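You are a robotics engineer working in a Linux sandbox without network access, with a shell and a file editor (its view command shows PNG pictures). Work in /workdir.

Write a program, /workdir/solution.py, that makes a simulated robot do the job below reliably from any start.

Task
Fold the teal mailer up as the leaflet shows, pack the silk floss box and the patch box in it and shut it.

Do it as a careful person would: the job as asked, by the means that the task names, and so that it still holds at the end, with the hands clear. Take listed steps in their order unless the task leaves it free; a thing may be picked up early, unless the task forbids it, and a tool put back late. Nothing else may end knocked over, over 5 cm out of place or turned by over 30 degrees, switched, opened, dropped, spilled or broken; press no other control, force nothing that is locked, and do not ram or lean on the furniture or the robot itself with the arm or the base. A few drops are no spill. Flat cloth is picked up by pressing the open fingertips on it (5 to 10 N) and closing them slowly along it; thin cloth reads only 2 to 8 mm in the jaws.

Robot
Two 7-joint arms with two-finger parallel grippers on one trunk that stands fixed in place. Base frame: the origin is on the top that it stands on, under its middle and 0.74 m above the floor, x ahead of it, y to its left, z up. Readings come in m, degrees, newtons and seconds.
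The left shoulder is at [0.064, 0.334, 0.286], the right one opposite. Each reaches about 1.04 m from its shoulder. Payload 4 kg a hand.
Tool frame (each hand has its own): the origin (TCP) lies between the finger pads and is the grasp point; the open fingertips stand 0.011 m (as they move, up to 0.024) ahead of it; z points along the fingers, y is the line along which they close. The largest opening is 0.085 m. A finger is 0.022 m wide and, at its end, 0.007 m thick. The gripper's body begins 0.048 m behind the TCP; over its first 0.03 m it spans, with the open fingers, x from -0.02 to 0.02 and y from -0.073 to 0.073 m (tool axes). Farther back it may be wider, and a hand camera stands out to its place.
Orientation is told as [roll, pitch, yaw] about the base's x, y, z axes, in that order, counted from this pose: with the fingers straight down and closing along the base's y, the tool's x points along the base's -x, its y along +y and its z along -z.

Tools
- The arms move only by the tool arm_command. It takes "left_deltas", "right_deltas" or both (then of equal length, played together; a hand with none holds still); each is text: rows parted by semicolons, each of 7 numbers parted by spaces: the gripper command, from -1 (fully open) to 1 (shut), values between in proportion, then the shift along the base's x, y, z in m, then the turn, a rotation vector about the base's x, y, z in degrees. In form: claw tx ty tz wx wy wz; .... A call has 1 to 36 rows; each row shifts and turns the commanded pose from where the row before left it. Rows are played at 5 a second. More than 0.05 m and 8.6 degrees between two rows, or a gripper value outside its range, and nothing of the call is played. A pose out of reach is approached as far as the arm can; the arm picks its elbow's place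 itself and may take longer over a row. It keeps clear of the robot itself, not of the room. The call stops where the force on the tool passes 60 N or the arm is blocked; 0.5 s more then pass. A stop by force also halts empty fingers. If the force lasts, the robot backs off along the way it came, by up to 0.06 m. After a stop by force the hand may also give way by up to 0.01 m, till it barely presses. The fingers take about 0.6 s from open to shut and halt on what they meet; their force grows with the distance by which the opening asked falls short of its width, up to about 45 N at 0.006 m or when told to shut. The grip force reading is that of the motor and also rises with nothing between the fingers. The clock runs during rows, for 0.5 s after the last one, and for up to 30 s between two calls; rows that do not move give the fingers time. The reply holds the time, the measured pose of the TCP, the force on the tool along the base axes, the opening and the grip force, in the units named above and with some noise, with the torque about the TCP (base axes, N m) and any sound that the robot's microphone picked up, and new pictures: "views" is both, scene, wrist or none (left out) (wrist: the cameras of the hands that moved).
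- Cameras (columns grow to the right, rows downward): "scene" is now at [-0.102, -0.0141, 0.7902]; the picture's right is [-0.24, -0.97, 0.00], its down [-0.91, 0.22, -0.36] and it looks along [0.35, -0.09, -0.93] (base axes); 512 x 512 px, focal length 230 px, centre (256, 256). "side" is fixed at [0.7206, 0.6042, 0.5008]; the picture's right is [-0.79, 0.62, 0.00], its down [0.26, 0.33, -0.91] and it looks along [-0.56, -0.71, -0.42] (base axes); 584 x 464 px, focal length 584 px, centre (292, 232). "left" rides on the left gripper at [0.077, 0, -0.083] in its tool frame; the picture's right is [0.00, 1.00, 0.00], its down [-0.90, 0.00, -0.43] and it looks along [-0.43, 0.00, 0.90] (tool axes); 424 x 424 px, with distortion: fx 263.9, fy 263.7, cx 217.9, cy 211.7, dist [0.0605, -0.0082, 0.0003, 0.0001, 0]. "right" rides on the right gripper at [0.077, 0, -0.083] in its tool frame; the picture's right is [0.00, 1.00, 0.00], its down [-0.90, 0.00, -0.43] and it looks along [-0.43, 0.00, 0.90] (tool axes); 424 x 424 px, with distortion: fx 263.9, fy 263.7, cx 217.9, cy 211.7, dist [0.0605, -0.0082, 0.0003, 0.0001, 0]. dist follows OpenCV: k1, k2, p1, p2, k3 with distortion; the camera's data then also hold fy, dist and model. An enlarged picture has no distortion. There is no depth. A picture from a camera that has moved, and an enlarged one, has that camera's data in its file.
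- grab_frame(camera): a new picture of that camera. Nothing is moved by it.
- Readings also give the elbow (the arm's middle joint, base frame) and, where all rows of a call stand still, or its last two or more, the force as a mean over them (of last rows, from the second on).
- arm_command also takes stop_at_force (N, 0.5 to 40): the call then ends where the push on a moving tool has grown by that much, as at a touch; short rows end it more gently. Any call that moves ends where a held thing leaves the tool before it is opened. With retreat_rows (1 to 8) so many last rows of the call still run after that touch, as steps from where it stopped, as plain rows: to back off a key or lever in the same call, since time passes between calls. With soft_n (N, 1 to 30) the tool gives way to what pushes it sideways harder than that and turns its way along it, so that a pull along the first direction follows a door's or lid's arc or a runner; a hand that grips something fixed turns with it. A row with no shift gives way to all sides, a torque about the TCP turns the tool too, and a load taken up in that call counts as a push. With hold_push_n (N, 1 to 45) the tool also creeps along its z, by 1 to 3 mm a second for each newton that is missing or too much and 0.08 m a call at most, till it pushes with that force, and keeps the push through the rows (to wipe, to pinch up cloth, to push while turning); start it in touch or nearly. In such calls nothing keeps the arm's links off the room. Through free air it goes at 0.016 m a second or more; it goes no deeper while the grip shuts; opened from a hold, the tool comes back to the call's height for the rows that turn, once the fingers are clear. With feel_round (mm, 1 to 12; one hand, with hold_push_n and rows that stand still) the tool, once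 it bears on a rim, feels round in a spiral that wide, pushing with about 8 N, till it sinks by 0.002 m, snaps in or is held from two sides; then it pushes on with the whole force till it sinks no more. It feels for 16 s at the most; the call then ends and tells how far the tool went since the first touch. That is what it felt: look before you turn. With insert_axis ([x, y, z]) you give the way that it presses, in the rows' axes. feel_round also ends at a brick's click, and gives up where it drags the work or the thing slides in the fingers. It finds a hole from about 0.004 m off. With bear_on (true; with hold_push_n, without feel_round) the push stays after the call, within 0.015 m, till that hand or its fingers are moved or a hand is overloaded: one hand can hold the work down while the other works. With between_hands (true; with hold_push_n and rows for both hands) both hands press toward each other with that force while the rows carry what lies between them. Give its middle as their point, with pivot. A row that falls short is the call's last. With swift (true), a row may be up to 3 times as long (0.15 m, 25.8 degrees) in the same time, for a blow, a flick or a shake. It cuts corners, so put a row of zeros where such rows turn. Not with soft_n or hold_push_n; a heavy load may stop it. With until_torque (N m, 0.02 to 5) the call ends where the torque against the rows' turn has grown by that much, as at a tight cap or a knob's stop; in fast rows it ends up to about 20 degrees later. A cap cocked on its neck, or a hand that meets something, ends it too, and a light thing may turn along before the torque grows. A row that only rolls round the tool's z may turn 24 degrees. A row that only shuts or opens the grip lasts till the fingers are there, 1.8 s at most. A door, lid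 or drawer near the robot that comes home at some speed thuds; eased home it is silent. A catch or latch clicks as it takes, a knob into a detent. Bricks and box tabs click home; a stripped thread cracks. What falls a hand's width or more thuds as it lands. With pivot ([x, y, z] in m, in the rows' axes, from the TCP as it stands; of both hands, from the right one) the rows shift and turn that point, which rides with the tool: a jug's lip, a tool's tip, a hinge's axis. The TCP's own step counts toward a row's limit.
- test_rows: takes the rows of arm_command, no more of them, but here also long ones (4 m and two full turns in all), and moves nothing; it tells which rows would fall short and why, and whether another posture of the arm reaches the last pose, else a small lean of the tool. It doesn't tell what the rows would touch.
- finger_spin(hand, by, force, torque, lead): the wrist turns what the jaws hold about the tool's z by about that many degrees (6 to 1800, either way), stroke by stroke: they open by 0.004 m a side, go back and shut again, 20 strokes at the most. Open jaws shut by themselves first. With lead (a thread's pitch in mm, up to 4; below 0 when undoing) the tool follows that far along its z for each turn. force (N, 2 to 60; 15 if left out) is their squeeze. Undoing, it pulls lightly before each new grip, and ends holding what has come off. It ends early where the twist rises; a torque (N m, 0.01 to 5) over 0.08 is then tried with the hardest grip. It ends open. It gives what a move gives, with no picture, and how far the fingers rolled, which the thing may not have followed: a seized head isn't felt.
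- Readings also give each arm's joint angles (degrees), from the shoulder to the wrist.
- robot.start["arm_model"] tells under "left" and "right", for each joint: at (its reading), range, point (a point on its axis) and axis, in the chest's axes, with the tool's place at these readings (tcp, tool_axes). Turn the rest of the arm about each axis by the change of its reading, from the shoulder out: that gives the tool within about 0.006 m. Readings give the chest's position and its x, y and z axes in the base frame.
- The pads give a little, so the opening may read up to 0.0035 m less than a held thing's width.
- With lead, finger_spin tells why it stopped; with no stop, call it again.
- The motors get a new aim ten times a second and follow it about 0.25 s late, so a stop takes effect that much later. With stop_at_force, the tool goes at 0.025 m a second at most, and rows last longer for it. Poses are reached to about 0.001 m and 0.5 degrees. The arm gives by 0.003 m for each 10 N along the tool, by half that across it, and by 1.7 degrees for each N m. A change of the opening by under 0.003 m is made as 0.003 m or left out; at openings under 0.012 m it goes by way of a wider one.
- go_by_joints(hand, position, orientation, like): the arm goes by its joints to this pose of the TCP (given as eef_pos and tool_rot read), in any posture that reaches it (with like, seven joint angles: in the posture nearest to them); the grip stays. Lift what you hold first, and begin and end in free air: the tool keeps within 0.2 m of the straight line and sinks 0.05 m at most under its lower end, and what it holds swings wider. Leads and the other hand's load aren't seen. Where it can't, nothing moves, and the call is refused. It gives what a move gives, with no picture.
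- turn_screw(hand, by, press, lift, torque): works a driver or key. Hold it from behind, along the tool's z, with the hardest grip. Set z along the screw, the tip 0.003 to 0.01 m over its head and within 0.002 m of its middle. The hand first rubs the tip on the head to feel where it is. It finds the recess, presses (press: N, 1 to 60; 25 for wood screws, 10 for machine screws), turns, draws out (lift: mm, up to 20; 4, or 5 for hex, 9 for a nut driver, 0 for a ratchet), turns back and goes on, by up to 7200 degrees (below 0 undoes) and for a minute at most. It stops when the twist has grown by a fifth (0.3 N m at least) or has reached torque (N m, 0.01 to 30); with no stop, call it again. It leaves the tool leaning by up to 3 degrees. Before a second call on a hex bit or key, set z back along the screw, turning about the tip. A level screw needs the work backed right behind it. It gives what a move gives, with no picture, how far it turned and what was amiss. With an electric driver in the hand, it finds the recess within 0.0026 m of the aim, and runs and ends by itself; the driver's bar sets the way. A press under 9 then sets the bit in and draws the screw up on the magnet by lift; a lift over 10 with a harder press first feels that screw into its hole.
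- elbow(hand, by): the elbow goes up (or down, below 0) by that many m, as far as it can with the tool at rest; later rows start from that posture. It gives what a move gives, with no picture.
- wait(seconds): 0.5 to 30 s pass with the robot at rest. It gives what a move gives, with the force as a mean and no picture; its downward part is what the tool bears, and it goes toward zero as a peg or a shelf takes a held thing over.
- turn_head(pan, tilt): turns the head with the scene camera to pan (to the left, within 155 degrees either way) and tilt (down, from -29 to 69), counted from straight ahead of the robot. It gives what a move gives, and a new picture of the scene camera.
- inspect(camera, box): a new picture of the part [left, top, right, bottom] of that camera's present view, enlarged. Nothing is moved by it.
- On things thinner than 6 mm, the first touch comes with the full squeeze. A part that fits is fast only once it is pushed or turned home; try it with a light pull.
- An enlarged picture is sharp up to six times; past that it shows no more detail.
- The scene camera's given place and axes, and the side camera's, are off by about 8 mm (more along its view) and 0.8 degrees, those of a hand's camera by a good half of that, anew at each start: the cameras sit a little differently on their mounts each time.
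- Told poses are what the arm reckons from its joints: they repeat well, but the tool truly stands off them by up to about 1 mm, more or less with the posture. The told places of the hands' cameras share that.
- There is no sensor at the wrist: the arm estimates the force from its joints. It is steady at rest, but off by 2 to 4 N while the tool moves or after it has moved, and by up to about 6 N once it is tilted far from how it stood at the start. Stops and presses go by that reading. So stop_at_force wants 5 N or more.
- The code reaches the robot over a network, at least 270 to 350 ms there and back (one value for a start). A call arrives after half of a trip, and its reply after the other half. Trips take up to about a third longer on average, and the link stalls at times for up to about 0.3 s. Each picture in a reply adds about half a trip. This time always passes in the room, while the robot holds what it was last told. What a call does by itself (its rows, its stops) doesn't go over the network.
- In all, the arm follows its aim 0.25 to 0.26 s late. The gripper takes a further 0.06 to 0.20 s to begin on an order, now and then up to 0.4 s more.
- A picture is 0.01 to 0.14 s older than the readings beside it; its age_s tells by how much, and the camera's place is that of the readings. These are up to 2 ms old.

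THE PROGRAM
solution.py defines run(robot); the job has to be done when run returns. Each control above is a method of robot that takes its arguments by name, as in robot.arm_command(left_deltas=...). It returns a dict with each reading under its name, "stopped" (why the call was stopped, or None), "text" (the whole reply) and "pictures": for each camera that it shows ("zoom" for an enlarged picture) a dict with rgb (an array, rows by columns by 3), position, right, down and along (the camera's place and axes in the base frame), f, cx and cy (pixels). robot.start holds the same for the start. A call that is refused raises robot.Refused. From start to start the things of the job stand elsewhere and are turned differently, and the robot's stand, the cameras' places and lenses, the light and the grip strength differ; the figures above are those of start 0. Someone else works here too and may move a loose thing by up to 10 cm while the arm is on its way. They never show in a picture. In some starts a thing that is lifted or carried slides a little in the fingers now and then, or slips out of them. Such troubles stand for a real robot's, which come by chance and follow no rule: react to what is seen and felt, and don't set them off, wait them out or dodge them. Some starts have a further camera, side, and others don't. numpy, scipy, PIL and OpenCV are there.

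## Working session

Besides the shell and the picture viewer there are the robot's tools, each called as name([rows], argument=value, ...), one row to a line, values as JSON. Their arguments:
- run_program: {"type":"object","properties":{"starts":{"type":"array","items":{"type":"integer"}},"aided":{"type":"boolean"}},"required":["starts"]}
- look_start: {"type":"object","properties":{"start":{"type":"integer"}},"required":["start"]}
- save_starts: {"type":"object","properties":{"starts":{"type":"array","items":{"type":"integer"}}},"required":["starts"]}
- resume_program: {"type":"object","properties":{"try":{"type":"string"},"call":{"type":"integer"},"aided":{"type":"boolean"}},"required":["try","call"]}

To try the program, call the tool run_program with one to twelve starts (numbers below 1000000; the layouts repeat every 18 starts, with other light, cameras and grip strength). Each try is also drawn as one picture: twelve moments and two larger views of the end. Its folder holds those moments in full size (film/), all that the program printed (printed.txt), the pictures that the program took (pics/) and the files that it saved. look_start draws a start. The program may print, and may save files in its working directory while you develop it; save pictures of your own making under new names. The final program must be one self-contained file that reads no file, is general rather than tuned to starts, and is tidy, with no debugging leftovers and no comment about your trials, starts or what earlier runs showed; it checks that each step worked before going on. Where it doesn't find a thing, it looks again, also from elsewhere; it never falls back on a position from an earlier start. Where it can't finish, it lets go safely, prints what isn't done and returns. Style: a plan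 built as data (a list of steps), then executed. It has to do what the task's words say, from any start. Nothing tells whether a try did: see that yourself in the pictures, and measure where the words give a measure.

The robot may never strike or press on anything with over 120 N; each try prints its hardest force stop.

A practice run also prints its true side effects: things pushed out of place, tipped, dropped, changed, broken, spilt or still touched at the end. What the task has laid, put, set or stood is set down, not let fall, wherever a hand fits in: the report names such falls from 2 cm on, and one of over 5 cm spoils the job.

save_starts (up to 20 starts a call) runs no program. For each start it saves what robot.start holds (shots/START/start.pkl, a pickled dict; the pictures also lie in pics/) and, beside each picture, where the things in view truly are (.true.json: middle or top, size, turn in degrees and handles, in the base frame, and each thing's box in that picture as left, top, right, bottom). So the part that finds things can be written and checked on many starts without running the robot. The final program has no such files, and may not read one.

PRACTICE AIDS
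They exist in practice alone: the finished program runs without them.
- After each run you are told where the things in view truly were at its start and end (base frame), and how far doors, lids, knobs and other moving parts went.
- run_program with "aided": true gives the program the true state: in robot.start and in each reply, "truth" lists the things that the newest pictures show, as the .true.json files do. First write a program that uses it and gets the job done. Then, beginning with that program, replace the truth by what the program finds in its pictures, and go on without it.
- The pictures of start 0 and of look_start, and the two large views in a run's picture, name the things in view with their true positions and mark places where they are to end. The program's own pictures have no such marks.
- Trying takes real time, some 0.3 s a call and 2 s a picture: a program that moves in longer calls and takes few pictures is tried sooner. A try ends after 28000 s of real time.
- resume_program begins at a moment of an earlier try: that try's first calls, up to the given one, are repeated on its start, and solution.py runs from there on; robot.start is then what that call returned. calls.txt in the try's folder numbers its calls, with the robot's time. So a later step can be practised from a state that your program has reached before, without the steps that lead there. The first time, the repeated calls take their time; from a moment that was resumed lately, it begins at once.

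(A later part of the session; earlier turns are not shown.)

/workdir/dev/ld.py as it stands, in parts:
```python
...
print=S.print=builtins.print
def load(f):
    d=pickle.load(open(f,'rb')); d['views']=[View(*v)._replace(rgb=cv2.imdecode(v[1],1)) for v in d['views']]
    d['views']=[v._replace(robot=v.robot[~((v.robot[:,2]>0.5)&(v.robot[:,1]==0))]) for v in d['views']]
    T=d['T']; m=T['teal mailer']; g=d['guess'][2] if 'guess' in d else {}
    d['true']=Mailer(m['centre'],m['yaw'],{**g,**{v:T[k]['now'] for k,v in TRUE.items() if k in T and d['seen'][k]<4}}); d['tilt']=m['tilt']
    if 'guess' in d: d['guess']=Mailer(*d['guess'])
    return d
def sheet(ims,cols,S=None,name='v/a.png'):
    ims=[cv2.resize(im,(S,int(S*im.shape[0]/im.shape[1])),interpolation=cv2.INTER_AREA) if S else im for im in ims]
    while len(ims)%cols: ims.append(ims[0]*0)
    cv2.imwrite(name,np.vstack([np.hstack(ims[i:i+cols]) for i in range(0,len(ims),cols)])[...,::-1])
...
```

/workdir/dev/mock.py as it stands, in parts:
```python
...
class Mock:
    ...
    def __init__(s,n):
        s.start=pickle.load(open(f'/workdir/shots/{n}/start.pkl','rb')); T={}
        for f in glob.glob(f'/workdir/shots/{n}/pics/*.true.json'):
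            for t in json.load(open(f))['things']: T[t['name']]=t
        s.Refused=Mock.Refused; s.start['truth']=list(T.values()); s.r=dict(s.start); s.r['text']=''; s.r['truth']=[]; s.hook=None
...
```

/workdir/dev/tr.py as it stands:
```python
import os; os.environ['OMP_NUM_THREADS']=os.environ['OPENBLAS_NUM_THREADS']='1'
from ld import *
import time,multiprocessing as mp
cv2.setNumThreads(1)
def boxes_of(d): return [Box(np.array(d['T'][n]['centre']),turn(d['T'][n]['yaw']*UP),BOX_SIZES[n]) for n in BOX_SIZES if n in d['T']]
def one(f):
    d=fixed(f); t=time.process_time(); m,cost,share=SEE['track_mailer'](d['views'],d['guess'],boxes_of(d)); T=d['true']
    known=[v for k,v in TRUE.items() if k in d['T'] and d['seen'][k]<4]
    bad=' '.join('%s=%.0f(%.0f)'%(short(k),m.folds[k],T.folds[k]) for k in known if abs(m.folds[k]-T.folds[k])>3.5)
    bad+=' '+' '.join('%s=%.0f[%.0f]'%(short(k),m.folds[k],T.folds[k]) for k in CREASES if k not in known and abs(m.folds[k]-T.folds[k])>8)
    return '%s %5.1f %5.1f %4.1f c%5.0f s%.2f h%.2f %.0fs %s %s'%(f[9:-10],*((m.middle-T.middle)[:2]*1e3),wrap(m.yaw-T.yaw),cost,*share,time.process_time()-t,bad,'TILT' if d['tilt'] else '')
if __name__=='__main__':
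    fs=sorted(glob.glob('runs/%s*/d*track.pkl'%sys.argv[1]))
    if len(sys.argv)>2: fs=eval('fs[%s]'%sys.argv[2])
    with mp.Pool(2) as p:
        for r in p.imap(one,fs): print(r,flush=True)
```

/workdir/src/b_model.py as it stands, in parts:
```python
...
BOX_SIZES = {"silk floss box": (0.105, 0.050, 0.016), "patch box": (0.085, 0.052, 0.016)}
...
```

```bash
cd /workdir && python3 dev/tr.py '080_start[058]'
```

```text
start0/d005   1.0   1.0  0.5 c 4495 s1.00 h0.05 2s   
start0/d008  -0.1   0.4  0.8 c10911 s1.00 h0.03 3s   
start0/d010  -0.2  -0.4  0.2 c 7719 s1.00 h0.04 3s   
start0/d012  -0.5  -1.2 -0.1 c 6231 s1.00 h0.01 3s   
start0/d014  -0.0  -1.3 -0.1 c 6065 s1.00 h0.02 2s   
start0/d016   0.1  -1.0 -0.0 c 6130 s1.00 h0.02 2s fe-=-4(0)  
start0/d018  -0.4  -0.5 -0.1 c 6854 s0.98 h0.02 2s   
start0/d020  -0.5  -1.1 -0.0 c 6728 s0.99 h0.02 2s   
start0/d022  -0.2  -0.1 -0.0 c 7851 s0.99 h0.00 3s   
start0/d024 -30.2 -53.7 -0.7 c26430 s0.92 h0.05 9s front=46(23) back=33(76) lid=-4(-0) o+=30(1) t+=52(1) fe-=-10(0) be-=20(-6) o-=45(1) t-=39(0) tuck=-54[26] be+=12[-10] TILT
start0/d026 -33.2 -50.2 -1.9 c26587 s0.92 h0.05 11s front=46(23) back=30(76) lid=71(-0) fe+=6(0) o+=38(1) t+=8(1) fe-=-13(0) be-=16(-6) o-=41(1) t-=39(0) w-=15(1) tuck=162[26] be+=11[-10] i+=38[-0] TILT
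start0/d028 -23.9 -15.9  3.3 c30172 s0.89 h0.07 11s front=64(24) back=-25(67) lid=54(1) tuck=168(26) fe+=12(0) o+=29(1) fe-=33(15) be-=39(-3) o-=60(-0) t-=-25(-2) i-=-18(1) w-=7(1) be+=39[-10] w+=123[0] t+=-14[1] TILT
start0/d030 -15.7 -35.3 -6.3 c28423 s0.90 h0.05 10s front=51(24) back=27(67) lid=-48(1) tuck=15(26) fe+=24(0) o+=33(1) t+=-11(1) fe-=-12(15) be-=35(-3) o-=63(-0) t-=14(-2) i-=-26(1) be+=-29[-10] w+=86[0] TILT
start0/d032 -52.0 -18.6 15.8 c25789 s0.90 h0.08 14s front=49(31) back=-48(68) fe+=-26(1) o+=-22(1) t+=8(1) i+=6(1) fe-=64(15) be-=40(-3) o-=58(1) t-=-29(-1) i-=-8(1) w-=26(1) lid=91[1] tuck=160[26] be+=4[-10] w+=67[0] TILT
start0/d034 -40.4 -40.6  3.4 c26933 s0.91 h0.06 10s front=49(31) back=5(68) t+=-9(1) i+=-32(1) fe-=5(15) be-=51(-3) o-=63(1) t-=17(-1) i-=-39(1) lid=-16[1] tuck=-7[26] be+=-1[-10] w+=86[0] TILT
start0/d036 -56.1 -14.5 16.2 c27613 s0.89 h0.07 14s front=52(39) back=-43(67) fe+=-44(7) o+=-26(1) i+=-3(1) fe-=63(15) be-=37(-2) o-=57(1) i-=-39(1) w-=24(1) lid=95[1] tuck=138[26] be+=1[-10] w+=-74[0] TILT
start0/d038 -37.9 -42.4 -2.4 c22772 s0.92 h0.05 14s front=53(39) back=7(67) o+=25(1) t+=-63(1) i+=-3(1) fe-=-1(15) be-=36(-2) o-=50(1) t-=27(-1) i-=12(1) lid=-23[1] tuck=3[26] be+=2[-10] w+=105[0] TILT
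start0/d040  -0.8  -0.8  0.9 c 3848 s0.99 h0.11 3s   
start5/d005   0.6  -0.8 -0.2 c  295 s0.99 h0.10 4s   
start5/d008   0.0   0.3 -0.4 c  313 s1.00 h0.05 3s   
start5/d010   0.4   1.2 -0.3 c  565 s1.00 h0.09 4s   
start5/d012   0.8   1.8  0.1 c  882 s0.99 h0.06 4s   
start5/d014  -0.2   2.1  0.4 c  693 s0.99 h0.02 4s   
start5/d016   0.4   2.2 -0.3 c  604 s0.99 h0.02 4s   
start5/d018   0.4   2.1 -0.5 c  575 s0.99 h0.02 4s t+=4(-0) i+=-4(-0)  
start5/d020  -0.4   3.0 -0.6 c  575 s0.99 h0.02 4s   
start5/d022  -0.1   2.7  0.3 c  550 s0.99 h0.02 4s   
start5/d024   0.3   2.0 -0.5 c 1510 s0.98 h0.03 4s   
start5/d026   0.4   2.2  0.3 c 1812 s0.97 h0.03 4s fe+=-5(0) be-=-12[-22] 
start5/d028   0.3   1.2 -0.0 c 2522 s0.99 h0.00 5s i+=5(0)  
start5/d030  -0.2   1.0 -0.0 c 3074 s0.99 h0.00 5s  back=83[93] 
start5/d032  -0.3   1.7 -0.3 c 2072 s0.98 h0.00 5s  back=84[93] 
start5/d034   0.1   1.3 -0.3 c 1707 s0.98 h0.00 6s   
start5/d036  -0.9   1.1 -0.1 c 1693 s0.98 h0.00 3s   
start5/d038  -0.4   1.1 -0.2 c 2966 s0.98 h0.00 2s   
start5/d040  -0.3   1.3 -0.2 c 3214 s0.98 h0.00 5s   
start5/d042   0.2   1.2  0.3 c 2801 s0.98 h0.00 3s   
start5/d044  -0.2   0.5 -0.1 c 2760 s0.98 h0.00 4s   
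start5/d046  -0.7   1.0 -0.2 c 2914 s0.98 h0.00 5s   
start5/d048  -0.6   0.7  0.3 c 3847 s0.97 h0.00 5s fe-=92(88)  
start5/d050  -0.8   1.3  0.3 c  714 s0.97 h0.00 5s   
start5/d052  -1.2   1.5  0.2 c  704 s0.97 h0.00 4s t-=89(94)  
start5/d054  -0.5   1.7 -0.4 c  588 s0.98 h0.00 4s   
start5/d056  -0.7   1.9 -0.7 c 1270 s0.98 h0.00 4s   
start5/d058  -0.8   1.7 -0.4 c  830 s0.97 h0.00 8s be+=87(83) o+=5[50] 
start5/d060  -0.1   2.1 -0.5 c  833 s0.97 h0.00 10s be+=87(83) o+=4[50] 
start5/d062  -0.4   1.6 -0.5 c  874 s0.97 h0.00 9s  o+=4[50] 
start5/d064  -0.6   1.7 -0.7 c  843 s0.97 h0.00 9s be+=87(83) fe+=73[65] o+=4[50] 
start8/d005   1.4  -0.2 -0.5 c11064 s0.99 h0.01 4s be-=4(0)  
start8/d008   1.7  -0.6  0.1 c 2199 s0.99 h0.05 4s   
start8/d010   2.0   0.1  0.1 c 1758 s1.00 h0.07 5s   
start8/d012   1.6   0.4  0.1 c  954 s0.99 h0.07 4s   
start8/d014   1.9   0.4  0.5 c 1852 s1.00 h0.03 4s   
start8/d016   1.4   0.2 -0.0 c 2869 s1.00 h0.03 4s   
start8/d018   0.7   0.3 -0.5 c 6811 s0.98 h0.03 4s   
start8/d020   0.7   0.4 -0.3 c  993 s0.98 h0.04 4s   
start8/d022   0.7   0.9 -0.0 c 7041 s0.98 h0.00 6s   
start8/d024   0.9   1.7  0.4 c 7320 s0.99 h0.00 10s  back=80[93] 
start8/d026   0.9   1.8  0.3 c 6806 s0.99 h0.00 12s  back=79[93] 
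start8/d028   0.5   0.6  0.1 c 3678 s0.97 h0.00 14s  back=80[93] 
start8/d030   0.6   0.8  0.1 c 5363 s0.97 h0.00 8s  back=79[93] 
start8/d032   0.6   1.1  0.2 c 3173 s0.97 h0.00 5s   
start8/d034   0.9   1.4 -0.2 c 5710 s0.97 h0.00 5s   
start8/d036   0.9   0.9 -0.3 c 5128 s0.97 h0.00 5s  back=84[93] 
start8/d038   1.0   0.7 -0.1 c 5674 s0.97 h0.00 4s   
start8/d040   1.0   1.3 -0.1 c 5681 s0.97 h0.00 4s   
start8/d042   0.7   1.1  0.3 c 2571 s0.98 h0.00 4s   
start8/d044   1.1   1.2  0.1 c 2396 s0.98 h0.00 4s   
start8/d046   0.9   1.7  0.1 c 2465 s0.98 h0.00 5s i+=5(1)  
start8/d048   1.1   1.2 -0.1 c 2361 s0.98 h0.00 3s   
start8/d050   0.9   1.0  0.3 c 2588 s0.98 h0.00 5s fe+=94(90)  
start8/d052   0.8   0.8 -0.1 c 3010 s0.98 h0.00 5s fe+=95(90)  
start8/d054   1.3   1.3 -0.3 c  542 s0.97 h0.00 5s   
start8/d056   0.8   0.3 -0.2 c  581 s0.97 h0.00 4s t+=90(94) i+=90(85)  
start8/d058   0.2   0.3 -0.2 c 1720 s0.97 h0.00 4s   
start8/d060   0.9   0.2  0.2 c 2100 s0.97 h0.00 4s   
start8/d062   0.5   0.5  0.7 c 2160 s0.96 h0.00 4s   
start8/d064   0.9   0.6  0.4 c 1777 s0.96 h0.00 4s t-=88(95)  
start8/d066   0.5   1.0 -0.3 c 2200 s0.96 h0.00 5s t-=91(95)  
start8/d068   1.4   1.4 -0.2 c  854 s0.96 h0.00 4s i-=90(85)  
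start8/d070   1.0   0.4 -0.3 c  837 s0.96 h0.00 5s   
start8/d072   0.5  -0.3 -0.2 c 2767 s0.96 h0.00 4s lid=-2(1)  
start8/d074   0.7   0.4  0.3 c 1929 s0.97 h0.00 4s w-=105(101)  
start8/d076   0.7   0.4  0.3 c 1926 s0.97 h0.00 4s   
start8/d079   0.3  -0.2 -0.4 c 1937 s0.97 h0.15 4s w-=105(101)  
start8/d082   0.1  -0.3  0.4 c 1829 s0.97 h0.17 3s   
start8/d085   1.1  -0.1  0.1 c 2627 s0.96 h0.06 3s   
```

```bash
cd /workdir && cat > dev/a.py <<'EOF'
from ld import *
import json
ims=[]
for n in range(18):
    for f in sorted(glob.glob(f'shots/{n}/pics/*.true.json')):
        cam=f.split('_')[-1][:-10]
        if cam=='side': continue
        im=cv2.imread(f[:-10]+'.png')[...,::-1]
        for t in json.load(open(f))['things']:
            if t['name'] in BOX_SIZES:
                k=[k for k in t if 'box' in k][0]; l,tp,r,b=t[k]; c=((l+r)/2,(tp+b)/2); s=int(max(r-l,b-tp)*1.6)+4
                crop=cv2.getRectSubPix(im.copy(),(s,s),c); crop=cv2.resize(crop,(100,100),interpolation=cv2.INTER_NEAREST)
                R,G,B=cv2.split(np.float32(crop)); y=(G-B)/(R+10); 
                v=np.uint8(np.clip(y*300,0,255)) if 'silk' in t['name'] else np.uint8(np.clip(128-y*400,0,255))
                crop=np.hstack([crop,np.dstack([v]*3)]).copy(); cv2.putText(crop,'%d %s %.2f'%(n,cam[0],np.percentile(y[35:65,35:65],70 if 'silk' in t['name'] else 30)),(2,12),0,0.4,(0,255,255),1); ims.append(crop)
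sheet(ims,8); print(len(ims))
EOF
python3 dev/a.py
```

```text
Traceback (most recent call last):
  File "/workdir/dev/a.py", line 11, in <module>
    k=[k for k in t if 'box' in k][0]; l,tp,r,b=t[k]; c=((l+r)/2,(tp+b)/2); s=int(max(r-l,b-tp)*1.6)+4
      ~~~~~~~~~~~~~~~~~~~~~~~~~~~~^^^
IndexError: list index out of range
```

View /workdir/v/a.png

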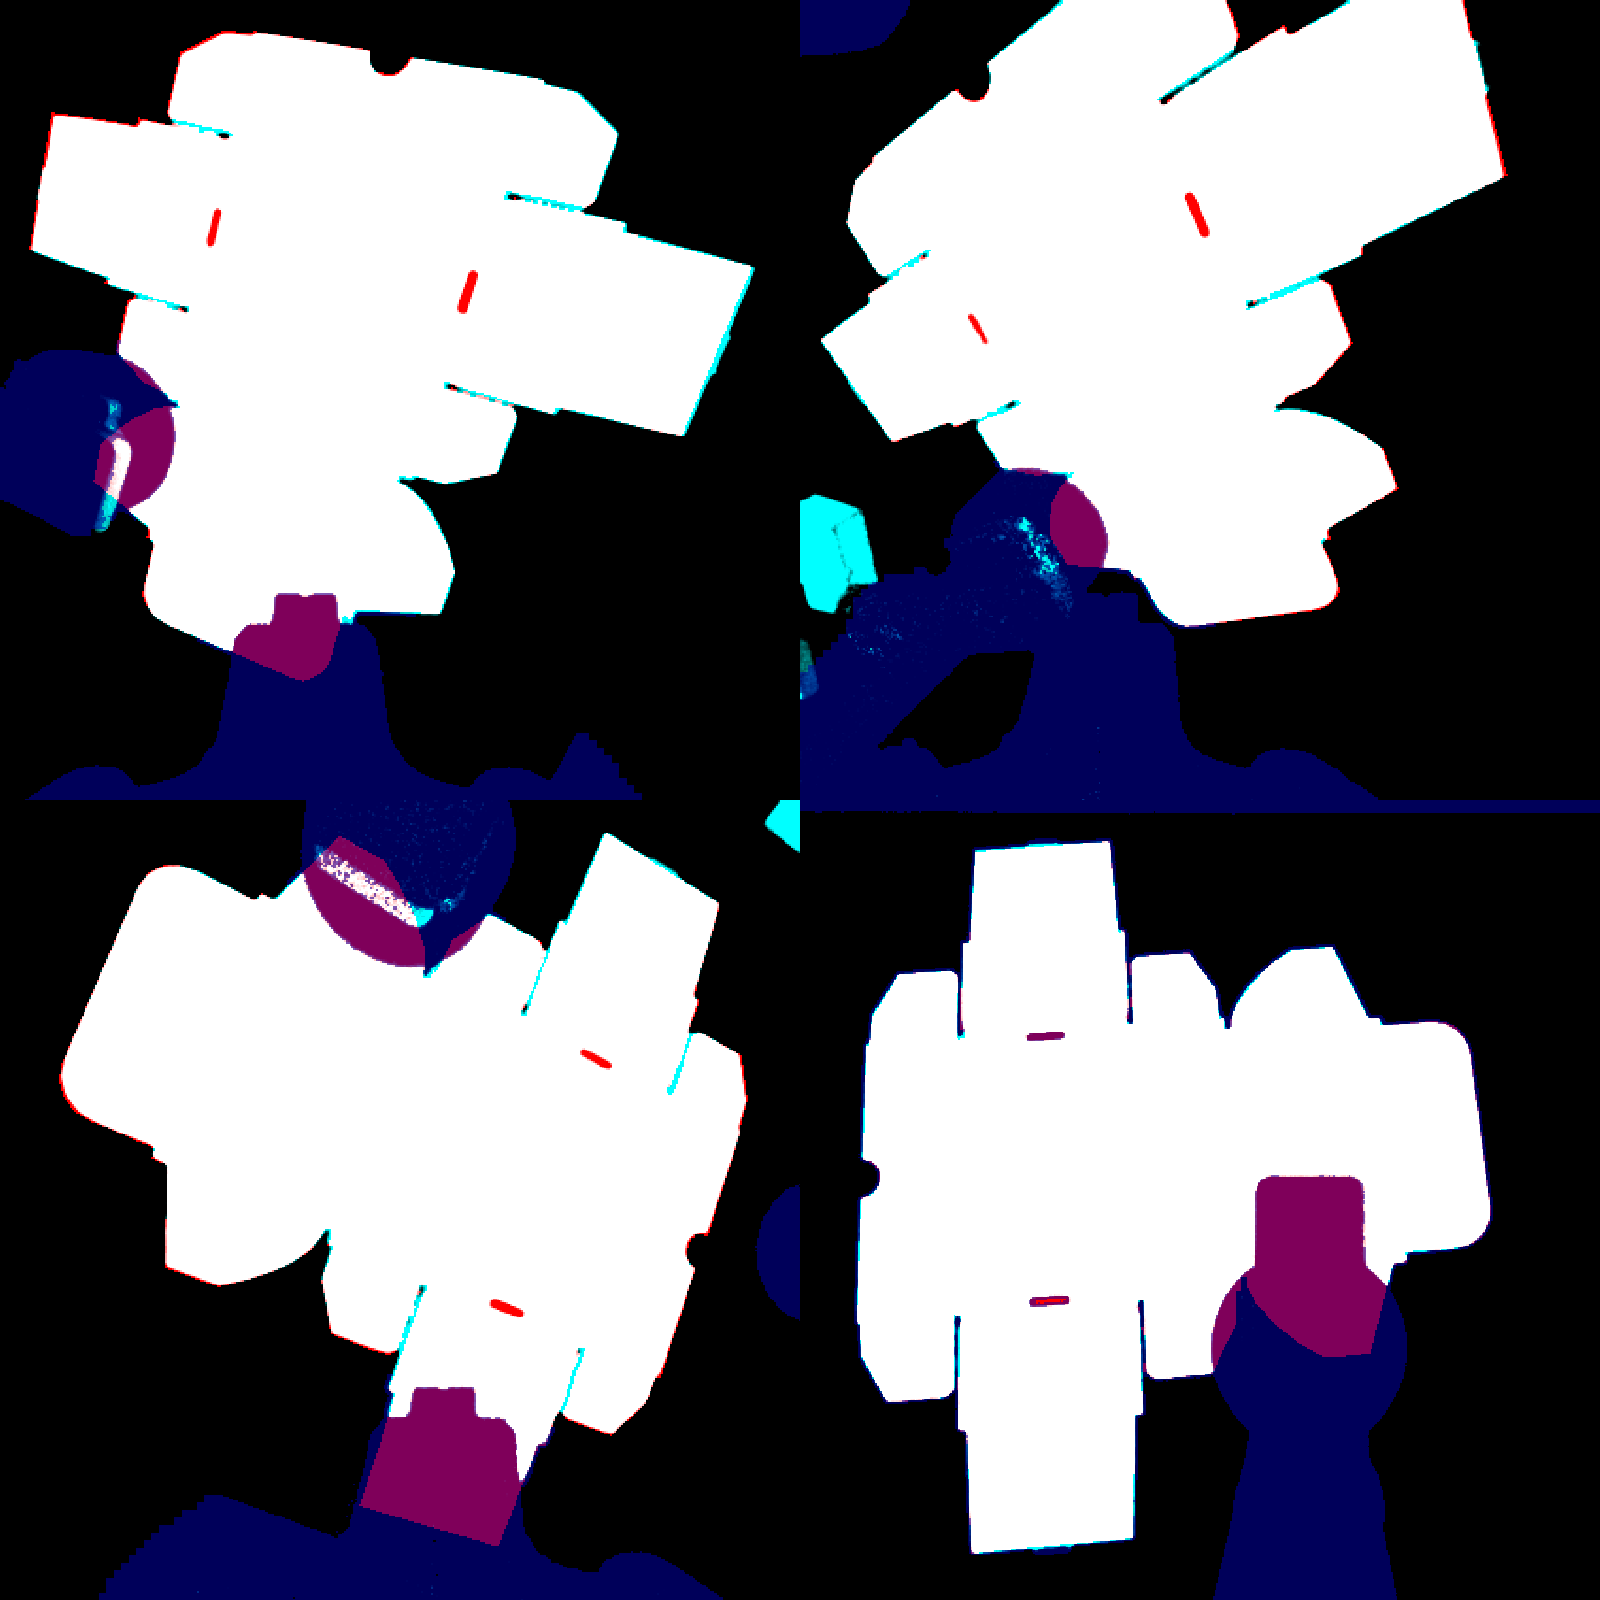

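```bash
cd /workdir && python3 -c "
import json;d=json.load(open('shots/0/pics/000_scene.true.json'));print({k:v for k,v in d.items() if k!='things'});print([t for t in d['things'] if 'patch' in t['name']])"
```

```text
{'time_s': 0.0}
[{'name': 'patch box', 'centre': [0.172, 0.259, 0.008], 'size': [0.085, 0.052, 0.016], 'yaw': 173.0, 'tilt': 0, 'foot_top_z': [0.0, 0.016], 'box': [154, 275, 171, 301]}]
```

```bash
cd /workdir && sed -i "s/if t\['name'\] in BOX_SIZES:/if t['name'] in BOX_SIZES and 'box' in t:/" dev/a.py && python3 dev/a.py
```

```text
43
```

View /workdir/v/a.png

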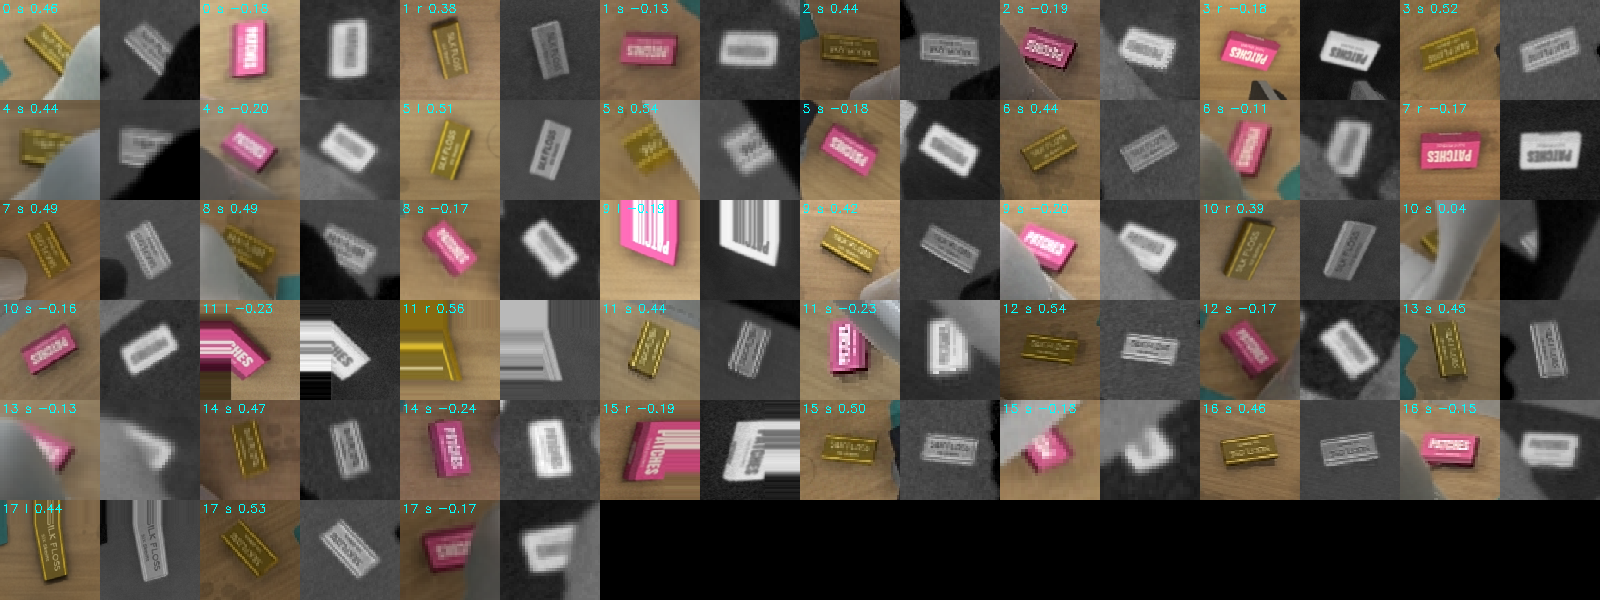

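```bash
cd /workdir && cat > dev/a.py <<'EOF'
from ld import *
import json
for n in range(18):
    for f in sorted(glob.glob(f'shots/{n}/pics/*.true.json')):
        cam=f.split('_')[-1][:-10]
        if cam=='side': continue
        im=cv2.imread(f[:-10]+'.png')[...,::-1]
        R,G,B=cv2.split(np.float32(im)); h=(G-B)/(abs(R-B)+3); s=(R-np.minimum(G,B))/(R+10)
        wood=(s>0.2)&(h>0.3)&(h<0.8)
        for t in json.load(open(f))['things']:
            if t['name']=='silk floss box' and 'box' in t:
                l,tp,r,b=t['box']; w=(slice(max(tp,0),b),slice(max(l,0),r)); y=((G-B)/(R+10))[w]; k=y>np.percentile(y,70)
                print(n,cam,'wood h',np.percentile(h[wood],[2,50,98]).round(2),'s',np.percentile(s[wood],[2,50,98]).round(2),'floss h',np.percentile(h[w][k],[10,50,90]).round(2),'s',np.percentile(s[w][k],[10,50,90]).round(2))
EOF
python3 dev/a.py
```

```text
0 scene wood h [0.52 0.59 0.64] s [0.24 0.38 0.42] floss h [0.72 0.77 0.79] s [0.53 0.59 0.69]
1 right wood h [0.45 0.5  0.63] s [0.29 0.41 0.47] floss h [0.64 0.68 0.71] s [0.52 0.57 0.61]
2 scene wood h [0.39 0.49 0.53] s [0.25 0.41 0.51] floss h [0.64 0.68 0.7 ] s [0.65 0.72 0.81]
3 scene wood h [0.48 0.57 0.65] s [0.21 0.44 0.5 ] floss h [0.71 0.74 0.76] s [0.68 0.73 0.81]
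4 scene wood h [0.48 0.55 0.59] s [0.24 0.35 0.38] floss h [0.72 0.77 0.78] s [0.56 0.62 0.71]
5 left wood h [0.55 0.59 0.67] s [0.31 0.39 0.45] floss h [0.76 0.78 0.8 ] s [0.61 0.65 0.69]
5 scene wood h [0.5  0.56 0.6 ] s [0.24 0.41 0.44] floss h [0.71 0.75 0.76] s [0.65 0.72 0.79]
6 scene wood h [0.43 0.54 0.68] s [0.21 0.45 0.53] floss h [0.65 0.7  0.72] s [0.58 0.64 0.72]
7 scene wood h [0.38 0.5  0.56] s [0.21 0.46 0.52] floss h [0.65 0.68 0.7 ] s [0.69 0.74 0.85]
8 scene wood h [0.47 0.54 0.58] s [0.24 0.41 0.45] floss h [0.68 0.71 0.73] s [0.62 0.68 0.76]
9 scene wood h [0.44 0.52 0.57] s [0.25 0.39 0.47] floss h [0.68 0.72 0.74] s [0.53 0.58 0.7 ]
10 right wood h [0.49 0.53 0.68] s [0.31 0.38 0.47] floss h [0.63 0.7  0.73] s [0.5  0.56 0.74]
10 scene wood h [0.45 0.54 0.58] s [0.23 0.39 0.44] floss h [0.53 0.63 0.73] s [0.15 0.42 0.66]
11 right wood h [0.53 0.58 0.73] s [0.26 0.39 0.72] floss h [0.72 0.73 0.79] s [0.72 0.78 0.81]
11 scene wood h [0.47 0.57 0.62] s [0.25 0.37 0.46] floss h [0.71 0.77 0.78] s [0.54 0.61 0.73]
12 scene wood h [0.42 0.52 0.6 ] s [0.22 0.42 0.5 ] floss h [0.68 0.72 0.75] s [0.71 0.78 0.88]
13 scene wood h [0.47 0.56 0.59] s [0.24 0.38 0.47] floss h [0.71 0.75 0.76] s [0.55 0.62 0.68]
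14 scene wood h [0.33 0.43 0.49] s [0.26 0.37 0.46] floss h [0.66 0.69 0.71] s [0.65 0.71 0.78]
15 scene wood h [0.43 0.54 0.62] s [0.24 0.41 0.5 ] floss h [0.69 0.74 0.76] s [0.64 0.71 0.78]
16 scene wood h [0.44 0.52 0.56] s [0.22 0.43 0.52] floss h [0.64 0.69 0.71] s [0.62 0.69 0.81]
17 left wood h [0.51 0.54 0.72] s [0.35 0.42 0.6 ] floss h [0.71 0.73 0.75] s [0.59 0.62 0.73]
17 scene wood h [0.41 0.52 0.57] s [0.21 0.44 0.52] floss h [0.68 0.71 0.73] s [0.69 0.76 0.87]
```

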